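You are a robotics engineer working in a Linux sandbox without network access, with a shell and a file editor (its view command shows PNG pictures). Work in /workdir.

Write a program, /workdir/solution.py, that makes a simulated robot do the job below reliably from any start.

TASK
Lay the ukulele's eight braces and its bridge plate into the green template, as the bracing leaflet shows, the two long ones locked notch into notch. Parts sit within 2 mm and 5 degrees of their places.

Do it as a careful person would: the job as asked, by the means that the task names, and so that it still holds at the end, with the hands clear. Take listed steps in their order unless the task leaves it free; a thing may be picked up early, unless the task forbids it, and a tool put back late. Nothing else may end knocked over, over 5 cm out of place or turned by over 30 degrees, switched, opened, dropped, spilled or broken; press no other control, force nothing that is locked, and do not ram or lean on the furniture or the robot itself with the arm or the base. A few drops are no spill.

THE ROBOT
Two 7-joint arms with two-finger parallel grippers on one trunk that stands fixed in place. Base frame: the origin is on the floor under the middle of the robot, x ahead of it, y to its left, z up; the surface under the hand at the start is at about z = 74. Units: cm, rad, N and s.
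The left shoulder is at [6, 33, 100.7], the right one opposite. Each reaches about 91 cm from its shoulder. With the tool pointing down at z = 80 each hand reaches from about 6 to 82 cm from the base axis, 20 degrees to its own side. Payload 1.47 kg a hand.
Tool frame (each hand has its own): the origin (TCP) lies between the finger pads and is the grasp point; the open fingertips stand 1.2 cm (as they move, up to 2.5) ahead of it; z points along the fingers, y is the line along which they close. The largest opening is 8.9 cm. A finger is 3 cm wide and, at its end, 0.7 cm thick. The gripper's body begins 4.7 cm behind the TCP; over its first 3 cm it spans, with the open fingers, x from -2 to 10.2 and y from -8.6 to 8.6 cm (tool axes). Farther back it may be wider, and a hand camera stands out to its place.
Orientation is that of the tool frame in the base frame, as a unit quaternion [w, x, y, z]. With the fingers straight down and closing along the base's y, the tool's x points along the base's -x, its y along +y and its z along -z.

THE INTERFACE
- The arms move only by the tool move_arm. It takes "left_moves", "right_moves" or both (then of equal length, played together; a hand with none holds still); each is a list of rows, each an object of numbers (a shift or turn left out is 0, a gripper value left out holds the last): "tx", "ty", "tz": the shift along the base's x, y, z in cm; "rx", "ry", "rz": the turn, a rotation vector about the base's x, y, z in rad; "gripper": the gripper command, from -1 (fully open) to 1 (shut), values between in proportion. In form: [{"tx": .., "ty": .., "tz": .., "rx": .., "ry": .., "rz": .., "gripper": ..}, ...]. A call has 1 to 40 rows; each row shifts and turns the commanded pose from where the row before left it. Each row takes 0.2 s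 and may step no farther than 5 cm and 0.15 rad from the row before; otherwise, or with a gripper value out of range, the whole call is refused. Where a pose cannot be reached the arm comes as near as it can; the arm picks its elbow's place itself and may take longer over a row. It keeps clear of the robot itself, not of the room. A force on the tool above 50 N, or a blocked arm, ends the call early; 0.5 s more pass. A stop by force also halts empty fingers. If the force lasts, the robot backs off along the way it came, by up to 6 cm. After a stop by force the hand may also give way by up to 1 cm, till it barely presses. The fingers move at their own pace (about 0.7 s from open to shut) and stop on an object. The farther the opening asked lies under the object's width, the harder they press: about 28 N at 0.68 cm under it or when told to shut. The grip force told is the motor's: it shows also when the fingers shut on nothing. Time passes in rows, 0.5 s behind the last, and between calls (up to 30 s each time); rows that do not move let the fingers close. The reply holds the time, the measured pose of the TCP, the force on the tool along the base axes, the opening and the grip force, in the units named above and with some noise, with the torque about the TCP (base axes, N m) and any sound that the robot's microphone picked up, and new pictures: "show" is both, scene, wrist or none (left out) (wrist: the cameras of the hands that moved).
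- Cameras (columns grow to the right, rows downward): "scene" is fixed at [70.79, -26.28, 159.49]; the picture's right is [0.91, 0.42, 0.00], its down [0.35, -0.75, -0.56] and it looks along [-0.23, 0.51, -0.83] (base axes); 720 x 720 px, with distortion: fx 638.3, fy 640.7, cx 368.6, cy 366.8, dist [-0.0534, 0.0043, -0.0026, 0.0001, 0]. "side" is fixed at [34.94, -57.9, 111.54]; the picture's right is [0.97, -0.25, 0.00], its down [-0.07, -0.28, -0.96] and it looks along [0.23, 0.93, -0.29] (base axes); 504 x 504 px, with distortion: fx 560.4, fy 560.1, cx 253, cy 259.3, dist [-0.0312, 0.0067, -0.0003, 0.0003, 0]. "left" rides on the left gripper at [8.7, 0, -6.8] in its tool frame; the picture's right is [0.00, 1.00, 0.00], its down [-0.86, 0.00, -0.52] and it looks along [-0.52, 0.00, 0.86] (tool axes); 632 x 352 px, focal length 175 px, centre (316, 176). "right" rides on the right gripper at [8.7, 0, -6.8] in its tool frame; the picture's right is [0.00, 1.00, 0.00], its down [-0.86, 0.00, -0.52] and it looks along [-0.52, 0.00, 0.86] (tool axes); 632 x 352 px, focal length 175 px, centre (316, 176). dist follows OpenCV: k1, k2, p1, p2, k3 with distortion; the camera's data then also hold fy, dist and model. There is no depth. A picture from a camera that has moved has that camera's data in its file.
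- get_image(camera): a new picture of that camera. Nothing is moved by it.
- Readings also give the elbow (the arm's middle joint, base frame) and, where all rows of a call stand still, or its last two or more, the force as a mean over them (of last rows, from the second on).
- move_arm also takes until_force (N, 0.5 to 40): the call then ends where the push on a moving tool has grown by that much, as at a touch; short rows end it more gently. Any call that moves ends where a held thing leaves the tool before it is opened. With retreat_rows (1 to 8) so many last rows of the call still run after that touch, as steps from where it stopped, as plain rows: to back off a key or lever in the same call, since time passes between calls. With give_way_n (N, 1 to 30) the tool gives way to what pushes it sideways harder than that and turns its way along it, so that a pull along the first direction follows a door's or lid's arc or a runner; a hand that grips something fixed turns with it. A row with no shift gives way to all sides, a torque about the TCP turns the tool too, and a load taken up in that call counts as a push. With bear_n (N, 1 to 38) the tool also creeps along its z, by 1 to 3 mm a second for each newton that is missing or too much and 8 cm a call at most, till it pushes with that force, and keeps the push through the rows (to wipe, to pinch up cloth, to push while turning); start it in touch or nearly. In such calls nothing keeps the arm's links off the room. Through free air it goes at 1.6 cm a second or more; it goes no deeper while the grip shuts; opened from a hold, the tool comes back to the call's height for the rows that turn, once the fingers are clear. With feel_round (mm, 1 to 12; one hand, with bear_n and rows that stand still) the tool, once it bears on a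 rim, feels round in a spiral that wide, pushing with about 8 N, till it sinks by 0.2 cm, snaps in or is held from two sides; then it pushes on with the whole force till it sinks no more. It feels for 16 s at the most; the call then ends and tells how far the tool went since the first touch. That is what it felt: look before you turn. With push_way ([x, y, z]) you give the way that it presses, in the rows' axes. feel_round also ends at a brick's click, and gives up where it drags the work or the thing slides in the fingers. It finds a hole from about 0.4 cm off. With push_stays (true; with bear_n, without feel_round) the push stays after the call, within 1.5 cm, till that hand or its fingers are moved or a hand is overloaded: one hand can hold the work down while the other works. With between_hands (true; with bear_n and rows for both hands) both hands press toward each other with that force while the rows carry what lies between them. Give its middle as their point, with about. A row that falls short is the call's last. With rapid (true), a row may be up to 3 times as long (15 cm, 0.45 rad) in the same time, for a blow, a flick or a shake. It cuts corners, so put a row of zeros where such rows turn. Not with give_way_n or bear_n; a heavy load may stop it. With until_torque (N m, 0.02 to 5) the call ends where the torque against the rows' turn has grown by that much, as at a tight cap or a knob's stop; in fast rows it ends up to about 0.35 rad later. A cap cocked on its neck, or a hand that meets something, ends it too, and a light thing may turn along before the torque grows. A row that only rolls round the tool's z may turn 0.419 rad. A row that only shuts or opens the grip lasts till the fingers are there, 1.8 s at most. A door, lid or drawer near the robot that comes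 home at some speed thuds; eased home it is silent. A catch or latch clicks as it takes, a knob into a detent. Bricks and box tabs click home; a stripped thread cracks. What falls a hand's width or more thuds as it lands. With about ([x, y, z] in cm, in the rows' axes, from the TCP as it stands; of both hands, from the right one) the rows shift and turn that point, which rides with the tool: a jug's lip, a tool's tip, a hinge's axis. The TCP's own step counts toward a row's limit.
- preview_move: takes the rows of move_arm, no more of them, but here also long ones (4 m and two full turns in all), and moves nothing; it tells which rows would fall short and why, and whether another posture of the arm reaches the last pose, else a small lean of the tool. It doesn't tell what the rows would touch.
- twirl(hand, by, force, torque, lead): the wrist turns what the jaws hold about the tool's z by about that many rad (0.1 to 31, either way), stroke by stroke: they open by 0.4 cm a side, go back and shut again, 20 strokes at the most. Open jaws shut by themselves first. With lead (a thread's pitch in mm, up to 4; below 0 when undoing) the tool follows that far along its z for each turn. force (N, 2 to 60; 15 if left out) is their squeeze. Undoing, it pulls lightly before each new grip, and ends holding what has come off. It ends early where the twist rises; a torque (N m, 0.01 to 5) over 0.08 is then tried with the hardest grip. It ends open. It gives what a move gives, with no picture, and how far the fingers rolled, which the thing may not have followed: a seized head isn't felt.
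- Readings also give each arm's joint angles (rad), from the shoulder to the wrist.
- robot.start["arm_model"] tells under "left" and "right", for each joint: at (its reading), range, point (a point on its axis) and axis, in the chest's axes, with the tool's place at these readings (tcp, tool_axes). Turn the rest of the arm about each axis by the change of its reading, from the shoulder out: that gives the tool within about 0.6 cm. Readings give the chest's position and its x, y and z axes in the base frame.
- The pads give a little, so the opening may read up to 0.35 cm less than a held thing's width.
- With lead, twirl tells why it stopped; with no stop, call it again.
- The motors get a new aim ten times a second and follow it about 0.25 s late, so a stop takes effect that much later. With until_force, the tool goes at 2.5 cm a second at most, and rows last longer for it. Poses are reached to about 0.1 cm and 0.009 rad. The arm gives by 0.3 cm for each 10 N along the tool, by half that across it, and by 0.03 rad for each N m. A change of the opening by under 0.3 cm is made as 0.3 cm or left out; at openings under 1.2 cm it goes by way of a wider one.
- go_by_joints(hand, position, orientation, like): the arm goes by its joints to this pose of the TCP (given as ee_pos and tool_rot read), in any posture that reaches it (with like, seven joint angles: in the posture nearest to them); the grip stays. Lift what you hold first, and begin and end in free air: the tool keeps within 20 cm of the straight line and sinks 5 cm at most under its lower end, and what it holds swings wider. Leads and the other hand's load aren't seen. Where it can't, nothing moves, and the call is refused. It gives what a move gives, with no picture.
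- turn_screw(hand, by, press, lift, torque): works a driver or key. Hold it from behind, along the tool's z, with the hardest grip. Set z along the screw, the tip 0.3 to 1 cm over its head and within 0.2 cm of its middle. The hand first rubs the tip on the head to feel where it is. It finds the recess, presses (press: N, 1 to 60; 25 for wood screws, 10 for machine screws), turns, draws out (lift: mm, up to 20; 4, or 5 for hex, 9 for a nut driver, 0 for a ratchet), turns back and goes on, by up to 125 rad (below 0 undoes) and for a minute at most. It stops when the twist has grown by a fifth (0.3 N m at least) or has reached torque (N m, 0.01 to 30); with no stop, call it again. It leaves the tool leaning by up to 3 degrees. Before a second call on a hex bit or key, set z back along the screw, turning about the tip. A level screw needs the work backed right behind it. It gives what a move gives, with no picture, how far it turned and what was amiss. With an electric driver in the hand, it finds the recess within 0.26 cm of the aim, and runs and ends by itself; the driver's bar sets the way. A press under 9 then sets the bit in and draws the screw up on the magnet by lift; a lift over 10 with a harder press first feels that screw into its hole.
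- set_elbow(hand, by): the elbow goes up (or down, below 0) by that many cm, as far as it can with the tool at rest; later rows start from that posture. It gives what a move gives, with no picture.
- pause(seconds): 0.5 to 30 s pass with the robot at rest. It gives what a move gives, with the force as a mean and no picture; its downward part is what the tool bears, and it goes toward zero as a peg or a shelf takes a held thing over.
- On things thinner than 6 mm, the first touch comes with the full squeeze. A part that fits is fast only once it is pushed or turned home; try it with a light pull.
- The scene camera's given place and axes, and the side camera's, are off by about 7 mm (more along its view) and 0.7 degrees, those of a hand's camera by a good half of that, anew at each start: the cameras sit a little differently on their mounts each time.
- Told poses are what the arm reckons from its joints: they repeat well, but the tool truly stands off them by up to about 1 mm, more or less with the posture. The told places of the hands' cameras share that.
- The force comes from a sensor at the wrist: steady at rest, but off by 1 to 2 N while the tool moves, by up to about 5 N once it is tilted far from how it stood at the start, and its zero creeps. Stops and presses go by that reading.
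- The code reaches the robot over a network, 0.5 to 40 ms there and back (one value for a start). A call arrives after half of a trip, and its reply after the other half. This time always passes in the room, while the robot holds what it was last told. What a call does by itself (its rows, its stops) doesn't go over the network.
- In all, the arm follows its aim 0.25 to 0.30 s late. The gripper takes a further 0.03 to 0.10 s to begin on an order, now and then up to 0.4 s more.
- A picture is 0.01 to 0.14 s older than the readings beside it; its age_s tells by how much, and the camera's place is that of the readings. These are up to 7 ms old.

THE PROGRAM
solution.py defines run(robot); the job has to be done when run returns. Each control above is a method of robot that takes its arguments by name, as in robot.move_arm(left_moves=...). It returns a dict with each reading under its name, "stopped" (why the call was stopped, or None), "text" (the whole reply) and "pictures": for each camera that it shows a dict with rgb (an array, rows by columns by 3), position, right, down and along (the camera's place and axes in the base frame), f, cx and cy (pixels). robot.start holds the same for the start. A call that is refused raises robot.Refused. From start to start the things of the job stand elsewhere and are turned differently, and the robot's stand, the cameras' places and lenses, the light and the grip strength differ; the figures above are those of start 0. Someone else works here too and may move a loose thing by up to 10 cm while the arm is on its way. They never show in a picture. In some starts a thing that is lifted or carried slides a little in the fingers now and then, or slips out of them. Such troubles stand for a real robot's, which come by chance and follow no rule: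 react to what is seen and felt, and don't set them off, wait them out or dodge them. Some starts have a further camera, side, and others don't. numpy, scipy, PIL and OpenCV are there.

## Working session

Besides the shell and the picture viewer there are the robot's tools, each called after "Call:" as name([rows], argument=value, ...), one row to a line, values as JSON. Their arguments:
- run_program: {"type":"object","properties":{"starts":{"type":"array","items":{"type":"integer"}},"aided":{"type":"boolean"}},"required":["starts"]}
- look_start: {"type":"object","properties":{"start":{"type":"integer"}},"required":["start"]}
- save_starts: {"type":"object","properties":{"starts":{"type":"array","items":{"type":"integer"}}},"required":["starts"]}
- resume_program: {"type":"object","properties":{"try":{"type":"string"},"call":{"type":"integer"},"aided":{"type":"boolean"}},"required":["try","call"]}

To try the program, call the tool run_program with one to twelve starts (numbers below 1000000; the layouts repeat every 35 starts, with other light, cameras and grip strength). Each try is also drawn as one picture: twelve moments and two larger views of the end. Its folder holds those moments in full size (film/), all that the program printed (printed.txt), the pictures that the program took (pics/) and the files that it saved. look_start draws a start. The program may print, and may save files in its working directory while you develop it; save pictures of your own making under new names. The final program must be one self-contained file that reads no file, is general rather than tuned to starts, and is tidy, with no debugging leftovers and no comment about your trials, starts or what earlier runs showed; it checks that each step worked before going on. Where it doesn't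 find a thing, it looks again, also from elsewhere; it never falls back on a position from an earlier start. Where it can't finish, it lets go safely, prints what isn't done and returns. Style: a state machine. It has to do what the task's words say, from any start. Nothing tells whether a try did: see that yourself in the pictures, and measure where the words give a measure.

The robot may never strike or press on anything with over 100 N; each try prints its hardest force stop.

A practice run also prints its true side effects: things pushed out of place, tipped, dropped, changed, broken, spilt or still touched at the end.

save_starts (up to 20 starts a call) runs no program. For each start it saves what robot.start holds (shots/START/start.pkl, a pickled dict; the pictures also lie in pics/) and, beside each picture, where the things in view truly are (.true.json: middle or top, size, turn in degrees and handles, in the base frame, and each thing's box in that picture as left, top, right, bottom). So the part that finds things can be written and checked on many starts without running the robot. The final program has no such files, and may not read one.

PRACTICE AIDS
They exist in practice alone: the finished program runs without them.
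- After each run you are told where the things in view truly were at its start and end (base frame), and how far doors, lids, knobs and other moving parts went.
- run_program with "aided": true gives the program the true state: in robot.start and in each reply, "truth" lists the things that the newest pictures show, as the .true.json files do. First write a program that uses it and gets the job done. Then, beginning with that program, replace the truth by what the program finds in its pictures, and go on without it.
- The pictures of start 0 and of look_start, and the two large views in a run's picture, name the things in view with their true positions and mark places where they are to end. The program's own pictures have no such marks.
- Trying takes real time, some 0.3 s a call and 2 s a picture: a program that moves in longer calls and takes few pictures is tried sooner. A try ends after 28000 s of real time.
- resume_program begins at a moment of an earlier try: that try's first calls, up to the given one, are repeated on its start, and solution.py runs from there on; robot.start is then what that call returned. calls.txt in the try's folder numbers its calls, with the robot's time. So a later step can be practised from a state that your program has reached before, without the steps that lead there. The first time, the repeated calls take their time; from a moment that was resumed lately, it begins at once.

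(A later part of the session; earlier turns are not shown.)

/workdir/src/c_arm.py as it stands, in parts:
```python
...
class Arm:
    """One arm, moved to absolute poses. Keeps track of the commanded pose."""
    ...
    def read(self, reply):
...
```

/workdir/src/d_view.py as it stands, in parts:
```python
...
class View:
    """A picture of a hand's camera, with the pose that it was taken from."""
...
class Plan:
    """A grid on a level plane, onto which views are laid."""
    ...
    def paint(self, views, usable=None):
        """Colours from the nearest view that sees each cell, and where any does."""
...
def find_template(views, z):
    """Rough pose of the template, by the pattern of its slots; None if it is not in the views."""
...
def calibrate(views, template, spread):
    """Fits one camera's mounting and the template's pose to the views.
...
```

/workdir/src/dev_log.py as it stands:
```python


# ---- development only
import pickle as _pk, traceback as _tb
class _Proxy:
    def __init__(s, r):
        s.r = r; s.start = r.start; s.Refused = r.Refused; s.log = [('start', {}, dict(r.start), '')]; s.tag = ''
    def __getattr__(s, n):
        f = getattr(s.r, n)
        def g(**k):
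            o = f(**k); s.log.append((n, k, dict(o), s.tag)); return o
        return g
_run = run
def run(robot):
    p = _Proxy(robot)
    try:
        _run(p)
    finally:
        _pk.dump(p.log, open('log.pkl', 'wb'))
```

Call:
run_program(starts=[0,3,4,5,6,11,18,30], aided=true)

```text
start 0: the program ran to its end; ended at 46 s after 20 calls; force stops 0; side effects: none; picture: runs/009_start0/film.png
truly, at the start (base frame, cm): lower cross brace middle [50.7, 55.6, 74.7], turned 7.0 degrees; upper cross brace middle [69.0, 45.0, 74.7], turned -3.0 degrees; transverse bar middle [60.4, 49.0, 74.8], turned 0.0 degrees; neck brace middle [40.0, 49.5, 74.4], turned -17.0 degrees; long tone bar middle [55.4, -1.1, 74.6], turned -124.0 degrees; short tone bar middle [38.3, 18.7, 74.6], turned 118.0 degrees; finger brace middle [62.7, -5.4, 74.5], turned 99.0 degrees; finger brace middle [63.7, 1.9, 74.5], turned 72.0 degrees; bridge plate middle [68.6, -4.2, 75.0], turned 2.0 degrees; white plug middle [52.0, -18.4, 74.5], turned 90.0 degrees; white plug middle [52.0, -22.6, 74.5], turned 90.0 degrees; plate rest middle [68.6, -4.2, 74.4], turned -88.0 degrees; white lead middle [62.0, -20.4, 74.2]; yellow plug middle [48.9, -31.9, 74.5], turned 0.0 degrees; yellow plug middle [53.1, -31.9, 74.5], turned 0.0 degrees
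truly, at the end (base frame, cm): lower cross brace middle [50.7, 55.6, 74.7], turned 7.0 degrees; upper cross brace middle [69.0, 45.0, 74.7], turned -3.0 degrees; transverse bar middle [60.4, 49.0, 74.8], turned 0.0 degrees; neck brace middle [40.0, 49.5, 74.4], turned -17.0 degrees; long tone bar middle [55.4, -1.1, 74.6], turned -124.0 degrees; short tone bar middle [38.3, 18.7, 74.6], turned 118.0 degrees; finger brace middle [62.7, -5.4, 74.5], turned 99.0 degrees; finger brace middle [63.7, 1.9, 74.5], turned 72.0 degrees; bridge plate middle [68.6, -4.2, 75.0], turned 2.0 degrees; white lead middle [62.0, -20.4, 74.2]; white plug middle [52.0, -18.4, 74.5], turned 90.0 degrees; white plug middle [52.0, -22.6, 74.5], turned 90.0 degrees; plate rest middle [68.6, -4.2, 74.4], turned -88.0 degrees; yellow plug middle [53.1, -31.9, 74.5], turned 0.0 degrees; yellow plug middle [48.9, -31.9, 74.5], turned 0.0 degrees; yellow lead middle [51.1, -41.0, 74.2]
touch 76.27 0.8

start 3: the program ran to its end; ended at 47 s after 20 calls; force stops 0; side effects: none; picture: runs/009_start3/film.png
truly, at the start (base frame, cm): lower cross brace middle [60.6, 57.2, 74.7], turned -2.0 degrees; upper cross brace middle [59.8, 53.9, 74.7], turned 3.0 degrees; transverse bar middle [59.0, 47.2, 74.8], turned -5.0 degrees; neck brace middle [59.5, 61.0, 74.4], turned 1.0 degrees; long tone bar middle [38.6, 8.3, 74.6], turned -92.0 degrees; short tone bar middle [70.6, 1.4, 74.6], turned 130.0 degrees; finger brace middle [53.0, 1.1, 74.5], turned 106.0 degrees; finger brace middle [60.2, 2.4, 74.5], turned 99.0 degrees; bridge plate middle [64.5, -9.0, 75.0], turned 0.0 degrees; white plug middle [52.0, -18.4, 74.5], turned 90.0 degrees; plate rest middle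 [64.5, -9.0, 74.4], turned -90.0 degrees; white plug middle [52.0, -22.6, 74.5], turned 90.0 degrees; white lead middle [62.0, -20.4, 74.2]; yellow plug middle [48.9, -31.9, 74.5], turned 0.0 degrees; yellow plug middle [53.1, -31.9, 74.5], turned 0.0 degrees; yellow lead middle [51.1, -41.0, 74.2]
truly, at the end (base frame, cm): lower cross brace middle [60.6, 57.2, 74.7], turned -2.0 degrees; upper cross brace middle [59.8, 53.9, 74.7], turned 3.0 degrees; transverse bar middle [59.0, 47.2, 74.8], turned -5.0 degrees; neck brace middle [59.5, 61.0, 74.4], turned 1.0 degrees; long tone bar middle [38.6, 8.3, 74.6], turned -92.0 degrees; short tone bar middle [70.6, 1.4, 74.6], turned 130.0 degrees; finger brace middle [53.0, 1.1, 74.5], turned 106.0 degrees; finger brace middle [60.2, 2.4, 74.5], turned 99.0 degrees; bridge plate middle [64.5, -9.0, 75.0], turned 0.0 degrees; white lead middle [62.0, -20.4, 74.2]; plate rest middle [64.5, -9.0, 74.4], turned -90.0 degrees; white plug middle [52.0, -18.4, 74.5], turned 90.0 degrees; white plug middle [52.0, -22.6, 74.5], turned 90.0 degrees; yellow plug middle [53.1, -31.9, 74.5], turned 0.0 degrees; yellow plug middle [48.9, -31.9, 74.5], turned 0.0 degrees; yellow lead middle [51.1, -41.0, 74.2]
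touch 76.25999999999999 0.5

start 4: the program ran to its end; ended at 47 s after 20 calls; force stops 0; side effects: none; picture: runs/009_start4/film.png
truly, at the start (base frame, cm): lower cross brace middle [57.7, 60.1, 74.7], turned 0.0 degrees; upper cross brace middle [60.3, 54.1, 74.7], turned 0.0 degrees; transverse bar middle [62.2, 50.0, 74.8], turned -2.0 degrees; neck brace middle [54.4, 45.9, 74.4], turned 0.0 degrees; long tone bar middle [50.9, 1.1, 74.6], turned -20.0 degrees; short tone bar middle [44.4, 20.7, 74.6], turned 100.0 degrees; finger brace middle [63.9, -2.2, 74.5], turned 67.0 degrees; finger brace middle [52.3, -9.4, 74.5], turned -100.0 degrees; bridge plate middle [71.3, -2.8, 75.0], turned -8.0 degrees; white plug middle [52.0, -18.4, 74.5], turned 90.0 degrees; plate rest middle [71.3, -2.8, 74.4], turned -98.0 degrees; white plug middle [52.0, -22.6, 74.5], turned 90.0 degrees; white lead middle [62.0, -20.5, 74.2]; yellow plug middle [53.1, -32.0, 74.5], turned 0.0 degrees; yellow plug middle [48.9, -32.0, 74.5], turned 0.0 degrees; bracing leaflet middle [86.5, 19.0, 87.3], turned -89.0 degrees
truly, at the end (base frame, cm): lower cross brace middle [57.7, 60.1, 74.7], turned 0.0 degrees; upper cross brace middle [60.3, 54.1, 74.7], turned 0.0 degrees; transverse bar middle [62.2, 50.0, 74.8], turned -2.0 degrees; neck brace middle [54.4, 45.9, 74.4], turned 0.0 degrees; long tone bar middle [50.9, 1.1, 74.6], turned -20.0 degrees; short tone bar middle [44.4, 20.7, 74.6], turned 100.0 degrees; finger brace middle [63.9, -2.2, 74.5], turned 67.0 degrees; finger brace middle [52.3, -9.4, 74.5], turned -100.0 degrees; bridge plate middle [71.3, -2.8, 75.0], turned -8.0 degrees; white lead middle [62.0, -20.5, 74.2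]; white plug middle [52.0, -18.4, 74.5], turned 90.0 degrees; white plug middle [52.0, -22.6, 74.5], turned 90.0 degrees; plate rest middle [71.3, -2.8, 74.4], turned -98.0 degrees; yellow plug middle [53.1, -32.0, 74.5], turned 0.0 degrees; yellow plug middle [48.9, -32.0, 74.5], turned 0.0 degrees; yellow lead middle [51.0, -41.0, 74.2]
touch 76.24 0.7

start 5: the program ran to its end; ended at 46 s after 20 calls; force stops 0; side effects: none; picture: runs/009_start5/film.png
truly, at the start (base frame, cm): lower cross brace middle [68.6, 59.4, 74.7], turned -10.0 degrees; upper cross brace middle [62.9, 53.9, 74.7], turned 1.0 degrees; transverse bar middle [61.0, 50.6, 74.8], turned 0.0 degrees; neck brace middle [67.5, 46.4, 74.4], turned -17.0 degrees; long tone bar middle [38.3, 11.6, 74.6], turned -3.0 degrees; short tone bar middle [34.8, -6.0, 74.6], turned 156.0 degrees; finger brace middle [54.5, -2.2, 74.5], turned -68.0 degrees; finger brace middle [53.3, -8.3, 74.5], turned -25.0 degrees; bridge plate middle [72.9, -5.8, 75.0], turned 31.0 degrees; white plug middle [52.0, -18.4, 74.5], turned 90.0 degrees; white plug middle [52.0, -22.6, 74.5], turned 90.0 degrees; white lead middle [62.0, -20.5, 74.2]; plate rest middle [72.9, -5.8, 74.4], turned -59.0 degrees; yellow plug middle [48.9, -32.0, 74.5], turned 0.0 degrees; yellow plug middle [53.1, -32.0, 74.5], turned 0.0 degrees
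truly, at the end (base frame, cm): lower cross brace middle [68.6, 59.4, 74.7], turned -10.0 degrees; upper cross brace middle [62.9, 53.9, 74.7], turned 1.0 degrees; transverse bar middle [61.0, 50.6, 74.8], turned 0.0 degrees; neck brace middle [67.5, 46.4, 74.4], turned -17.0 degrees; long tone bar middle [38.3, 11.6, 74.6], turned -3.0 degrees; short tone bar middle [34.8, -6.0, 74.6], turned 156.0 degrees; finger brace middle [54.5, -2.2, 74.5], turned -68.0 degrees; finger brace middle [53.3, -8.3, 74.5], turned -25.0 degrees; bridge plate middle [72.9, -5.8, 75.0], turned 31.0 degrees; white lead middle [62.0, -20.5, 74.2]; white plug middle [52.0, -18.4, 74.5], turned 90.0 degrees; white plug middle [52.0, -22.6, 74.5], turned 90.0 degrees; plate rest middle [72.9, -5.8, 74.4], turned -59.0 degrees; yellow plug middle [53.1, -32.0, 74.5], turned 0.0 degrees; yellow plug middle [48.9, -32.0, 74.5], turned 0.0 degrees; yellow lead middle [51.0, -41.0, 74.2]
c 22.1 [58.68 25.47 87.12] [-0.31 -0.03 -0.04] [ 1.082  0.227 -0.895  2.347  0.374  0.234 -0.108] [14.21, 26.29, 128.5] 
touch 76.22999999999999 0.7

start 6: the program ran to its end; ended at 48 s after 20 calls; force stops 0; side effects: none; picture: runs/009_start6/film.png
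truly, at the start (base frame, cm): lower cross brace middle [77.2, 54.0, 74.7], turned 4.0 degrees; upper cross brace middle [53.7, 53.6, 74.7], turned 0.0 degrees; transverse bar middle [60.8, 49.9, 74.8], turned 1.0 degrees; neck brace middle [56.3, 45.4, 74.4], turned -11.0 degrees; long tone bar middle [45.6, -14.5, 74.6], turned -11.0 degrees; short tone bar middle [87.7, -7.5, 74.6], turned -96.0 degrees; finger brace middle [41.7, 7.7, 74.5], turned 103.0 degrees; finger brace middle [49.3, -1.9, 74.5], turned -66.0 degrees; bridge plate middle [65.5, -8.4, 75.0], turned -26.0 degrees; white plug middle [52.0, -18.4, 74.5], turned 90.0 degrees; white plug middle [52.0, -22.6, 74.5], turned 90.0 degrees; plate rest middle [65.5, -8.4, 74.4], turned -116.0 degrees; white lead middle [62.0, -20.5, 74.2]
truly, at the end (base frame, cm): lower cross brace middle [77.2, 54.0, 74.7], turned 4.0 degrees; upper cross brace middle [53.7, 53.6, 74.7], turned 0.0 degrees; transverse bar middle [60.8, 49.9, 74.8], turned 1.0 degrees; neck brace middle [56.3, 45.4, 74.4], turned -11.0 degrees; long tone bar middle [45.6, -14.5, 74.6], turned -11.0 degrees; short tone bar middle [87.7, -7.5, 74.6], turned -96.0 degrees; finger brace middle [41.7, 7.7, 74.5], turned 103.0 degrees; finger brace middle [49.3, -1.9, 74.5], turned -66.0 degrees; bridge plate middle [65.5, -8.4, 75.0], turned -26.0 degrees; white lead middle [62.0, -20.5, 74.2]; plate rest middle [65.5, -8.4, 74.4], turned -116.0 degrees; white plug middle [52.0, -18.4, 74.5], turned 90.0 degrees; white plug middle [52.0, -22.6, 74.5], turned 90.0 degrees; yellow plug middle [53.1, -32.0, 74.5], turned 0.0 degrees; yellow plug middle [48.9, -32.0, 74.5], turned 0.0 degrees; yellow lead middle [51.0, -41.0, 74.2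]
touch 76.25999999999999 0.6

start 11: the program ran to its end; ended at 46 s after 20 calls; force stops 0; side effects: none; picture: runs/009_start11/film.png
truly, at the start (base frame, cm): lower cross brace middle [67.1, 62.8, 74.7], turned 0.0 degrees; upper cross brace middle [62.3, 59.2, 74.7], turned -4.0 degrees; transverse bar middle [53.8, 55.1, 74.8], turned 3.0 degrees; neck brace middle [60.6, 65.9, 74.4], turned -174.0 degrees; long tone bar middle [55.4, 7.7, 74.6], turned 16.0 degrees; short tone bar middle [41.9, 3.3, 74.6], turned -131.0 degrees; finger brace middle [56.3, -6.9, 74.5], turned 134.0 degrees; finger brace middle [44.8, 28.8, 74.5], turned 161.0 degrees; bridge plate middle [69.0, 2.7, 75.0], turned 28.0 degrees; white plug middle [52.0, -13.4, 74.5], turned 90.0 degrees; white plug middle [52.0, -17.6, 74.5], turned 90.0 degrees; plate rest middle [69.0, 2.7, 74.4], turned -62.0 degrees; white lead middle [62.0, -15.4, 74.2]
truly, at the end (base frame, cm): lower cross brace middle [67.1, 62.8, 74.7], turned 0.0 degrees; upper cross brace middle [62.3, 59.2, 74.7], turned -4.0 degrees; transverse bar middle [53.8, 55.1, 74.8], turned 3.0 degrees; neck brace middle [60.6, 65.9, 74.4], turned -174.0 degrees; long tone bar middle [55.4, 7.7, 74.6], turned 16.0 degrees; short tone bar middle [41.9, 3.3, 74.6], turned -131.0 degrees; finger brace middle [56.3, -6.9, 74.5], turned 134.0 degrees; finger brace middle [44.8, 28.8, 74.5], turned 161.0 degrees; bridge plate middle [69.0, 2.7, 75.0], turned 28.0 degrees; white lead middle [62.0, -15.4, 74.2]; white plug middle [52.0, -17.6, 74.5], turned 90.0 degrees; white plug middle [52.0, -13.4, 74.5], turned 90.0 degrees; yellow plug middle [53.1, -26.9, 74.5], turned 0.0 degrees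; yellow plug middle [48.9, -26.9, 74.5], turned 0.0 degrees; plate rest middle [69.0, 2.7, 74.4], turned -62.0 degrees; yellow lead middle [51.1, -36.0, 74.2]
touch 76.27999999999999 0.3

start 18: the program ran to its end; ended at 46 s after 20 calls; force stops 0; side effects: none; picture: runs/009_start18/film.png
truly, at the start (base frame, cm): lower cross brace middle [67.3, 59.1, 74.7], turned -2.0 degrees; upper cross brace middle [61.9, 53.8, 74.7], turned 2.0 degrees; transverse bar middle [70.7, 49.6, 74.8], turned -5.0 degrees; neck brace middle [41.0, 41.2, 74.4], turned -46.0 degrees; long tone bar middle [65.1, -8.0, 74.6], turned 81.0 degrees; short tone bar middle [50.4, -3.3, 74.6], turned 12.0 degrees; finger brace middle [58.0, -12.7, 74.5], turned -179.0 degrees; finger brace middle [83.2, -5.8, 74.5], turned -131.0 degrees; bridge plate middle [72.6, 0.8, 75.0], turned -14.0 degrees; white plug middle [52.0, -18.4, 74.5], turned 90.0 degrees; white plug middle [52.0, -22.6, 74.5], turned 90.0 degrees; white lead middle [62.0, -20.5, 74.2]; yellow plug middle [48.9, -32.0, 74.5], turned 0.0 degrees; yellow plug middle [53.1, -32.0, 74.5], turned 0.0 degrees; plate rest middle [72.6, 0.8, 74.4], turned -104.0 degrees; yellow lead middle [51.0, -41.0, 74.2]
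truly, at the end (base frame, cm): lower cross brace middle [67.3, 59.1, 74.7], turned -2.0 degrees; upper cross brace middle [61.9, 53.8, 74.7], turned 2.0 degrees; transverse bar middle [70.7, 49.6, 74.8], turned -5.0 degrees; neck brace middle [41.0, 41.2, 74.4], turned -46.0 degrees; long tone bar middle [65.1, -8.0, 74.6], turned 81.0 degrees; short tone bar middle [50.4, -3.3, 74.6], turned 12.0 degrees; finger brace middle [58.0, -12.7, 74.5], turned -179.0 degrees; finger brace middle [83.2, -5.8, 74.5], turned -131.0 degrees; bridge plate middle [72.6, 0.8, 75.0], turned -14.0 degrees; white lead middle [62.0, -20.5, 74.2]; white plug middle [52.0, -18.4, 74.5], turned 90.0 degrees; white plug middle [52.0, -22.6, 74.5], turned 90.0 degrees; yellow plug middle [53.1, -32.0, 74.5], turned 0.0 degrees; plate rest middle [72.6, 0.8, 74.4], turned -104.0 degrees; yellow plug middle [48.9, -32.0, 74.5], turned 0.0 degrees; yellow lead middle [51.0, -41.0, 74.2]
touch 76.28999999999999 0.3

start 30: the program ran to its end; ended at 46 s after 20 calls; force stops 0; side effects: none; picture: runs/009_start30/film.png
truly, at the start (base frame, cm): lower cross brace middle [60.8, 64.7, 74.7], turned -10.0 degrees; upper cross brace middle [73.1, 60.3, 74.7], turned 0.0 degrees; transverse bar middle [55.8, 57.5, 74.8], turned -3.0 degrees; neck brace middle [67.6, 50.4, 74.4], turned -14.0 degrees; long tone bar middle [76.9, 18.3, 74.6], turned -90.0 degrees; short tone bar middle [58.4, 4.6, 74.6], turned -61.0 degrees; finger brace middle [51.2, 2.9, 74.5], turned 18.0 degrees; finger brace middle [62.7, -8.3, 74.5], turned 16.0 degrees; bridge plate middle [73.5, 1.4, 75.0], turned -29.0 degrees; white plug middle [52.0, -13.4, 74.5], turned 90.0 degrees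; white plug middle [52.0, -17.6, 74.5], turned 90.0 degrees; white lead middle [62.0, -15.5, 74.2]; plate rest middle [73.5, 1.4, 74.4], turned -119.0 degrees; yellow plug middle [48.9, -27.0, 74.5], turned 0.0 degrees; yellow plug middle [53.1, -27.0, 74.5], turned 0.0 degrees
truly, at the end (base frame, cm): lower cross brace middle [60.8, 64.7, 74.7], turned -10.0 degrees; upper cross brace middle [73.1, 60.3, 74.7], turned 0.0 degrees; transverse bar middle [55.8, 57.5, 74.8], turned -3.0 degrees; neck brace middle [67.6, 50.4, 74.4], turned -14.0 degrees; long tone bar middle [76.9, 18.3, 74.6], turned -90.0 degrees; short tone bar middle [58.4, 4.6, 74.6], turned -61.0 degrees; finger brace middle [51.2, 2.9, 74.5], turned 18.0 degrees; finger brace middle [62.7, -8.3, 74.5], turned 16.0 degrees; bridge plate middle [73.5, 1.4, 75.0], turned -29.0 degrees; white lead middle [62.0, -15.5, 74.2]; white plug middle [52.0, -17.6, 74.5], turned 90.0 degrees; white plug middle [52.0, -13.4, 74.5], turned 90.0 degrees; yellow plug middle [53.1, -27.0, 74.5], turned 0.0 degrees; yellow plug middle [48.9, -27.0, 74.5], turned 0.0 degrees; plate rest middle [73.5, 1.4, 74.4], turned -119.0 degrees; yellow lead middle [51.0, -36.0, 74.2]
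touch 76.21 0.4
```

```bash
cd /workdir; ls runs; du -sh runs; df -h . | tail -1
```

```text
003_start0
004_start0
005_start0
006_start0
007_start9
008_start9
009_start0
009_start11
009_start18
009_start3
009_start30
009_start4
009_start5
009_start6
307M	runs
/dev/vda        252G  1.9G   80G   3% /
```

```bash
cd /workdir; cat > w/lib.py <<'E'
import sys,time,pickle,glob,os
sys.path.insert(0,'/workdir/w')
exec(''.join(open(f).read() for f in sorted(glob.glob('/workdir/src/[a-h]_*.py')) if not f.endswith('dev_log.py')))
np.set_printoptions(linewidth=200,precision=3,suppress=True)
class Rb: pass
def load(run):
    log=pickle.load(open(f'/workdir/runs/{run}/log.pkl','rb'))
    r=Rb(); r.start=log[0][2]; return log,{'left':Arm(r,'left'),'right':Arm(r,'right')}
def views(log,arms,tags=None):
    out=[]
    for i,(n,k,o,tag) in enumerate(log):
        for h in o.get('pictures',{}):
            if h in arms and (tags is None or tag in tags):
                arms[h].read(o); v=View(arms[h]); v.tag=tag; v.index=i; v.truth=o.get('truth'); out.append(v)
    return out
def montage(ims,cols,path='/workdir/w/a.png'):
    H=max(i.shape[0] for i in ims);W=max(i.shape[1] for i in ims)
    ims=[np.pad(np.clip(i,0,255).astype(np.uint8),((0,H-i.shape[0]),(0,W-i.shape[1]),(0,0))) for i in ims]
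    while len(ims)%cols: ims.append(ims[0]*0)
    cv2.imwrite(path,np.vstack([np.hstack(ims[i:i+cols]) for i in range(0,len(ims),cols)])[:,:,::-1])
E
cat > w/t2.py <<'E'
exec(open('/workdir/w/lib.py').read())
ims=[]
for s in [0,3,4,5,6,11,18,30]:
    log,A=load(f'009_start{s}'); L,R=A['left'],A['right']
    V=views(log,A)
    for a in (L,R):
        v=[v for v in V if v.arm is a and v.tag in('sL','sR')]
        pl=Plan(28,46,-10,50,74,.5); c,seen=pl.paint(v); m=np.median(c[seen],0); a.white_balance=(m.mean()/m).astype(np.float32)
    T=find_template([V[0] if V[0].arm is L else V[1]],76.26)
    t0=time.time()
    T,q=calibrate([v for v in V if v.tag=='c'],T,[1,1,.05,1e-5,1e-5,.05])
    T2,q2=calibrate([v for v in V if v.tag=='cR'],T,[.03,.03,.03,1e-5,1e-5,.001])
    print(s,T.origin,round(T.yaw,4),round(q,2),round(q2,2),L.camera_error,R.camera_error,round(time.time()-t0,2),L.white_balance,R.white_balance)
    pl=Plan(18,100,-22,74,74,.16); c,seen=pl.paint([v for v in V if v.tag in('sL','sR','c','cR')])
    ims.append(np.rot90(c*1.3,1)[:,::-1])
montage(ims,3)
E
python3 w/t2.py
```

```text
0 [61.894 25.649 76.323] -0.0052 0.98 0.71 [-0.154 -0.017 -0.417  0.006  0.001  0.003] [ 0.381 -1.97  -1.562 -0.09  -0.003 -0.01 ] 0.3 [1.019 1.002 0.98 ] [1.082 0.993 0.936]
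3 [62.015 25.722 76.264] -0.0044 1.0 1.0 [ 0.114 -0.299  0.57   0.004  0.006 -0.005] [-0.06   0.309 -0.308  0.001  0.001  0.019] 0.29 [0.939 0.997 1.072] [1.01  0.998 0.992]
4 [62.066 25.631 76.233] -0.0073 0.99 0.99 [-0.111  0.604 -0.401 -0.001  0.     0.012] [ 0.148  0.069  0.009  0.006 -0.009  0.007] 0.29 [0.972 0.997 1.033] [1.035 0.974 0.994]
5 [62.042 25.54  76.306] -0.0049 1.0 1.0 [ 0.012  0.307 -0.113 -0.007  0.002 -0.002] [ 0.082  0.079  1.01  -0.003  0.001  0.011] 0.29 [0.917 1.006 1.092] [0.984 0.988 1.03 ]
6 [62.038 25.616 76.229] 0.0073 1.0 1.0 [ 0.049  0.017 -0.241  0.     0.002 -0.009] [-0.115  0.195 -0.492 -0.001  0.006 -0.004] 0.29 [0.949 0.973 1.089] [0.933 0.97  1.114]
11 [61.944 31.046 76.063] 0.169 0.87 0.35 [-1.591  0.324 -0.052  0.     0.077 -0.14 ] [-0.456 -0.195  1.276  0.022  0.031 -0.021] 0.27 [0.973 0.988 1.041] [0.972 0.986 1.045]
18 [62.048 25.749 76.203] 0.0135 1.0 1.0 [ 0.134  0.045  0.753  0.001  0.001 -0.007] [-0.437  0.019 -0.094  0.002 -0.009 -0.012] 0.29 [0.953 0.985 1.068] [0.954 0.974 1.08 ]
30 [62.022 30.661 76.212] 0.0011 1.0 1.0 [-0.371 -0.127  0.274 -0.002 -0.003  0.008] [ 0.081 -0.09  -0.06  -0.004  0.003  0.011] 0.3 [0.998 0.975 1.029] [1.026 0.968 1.007]
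```

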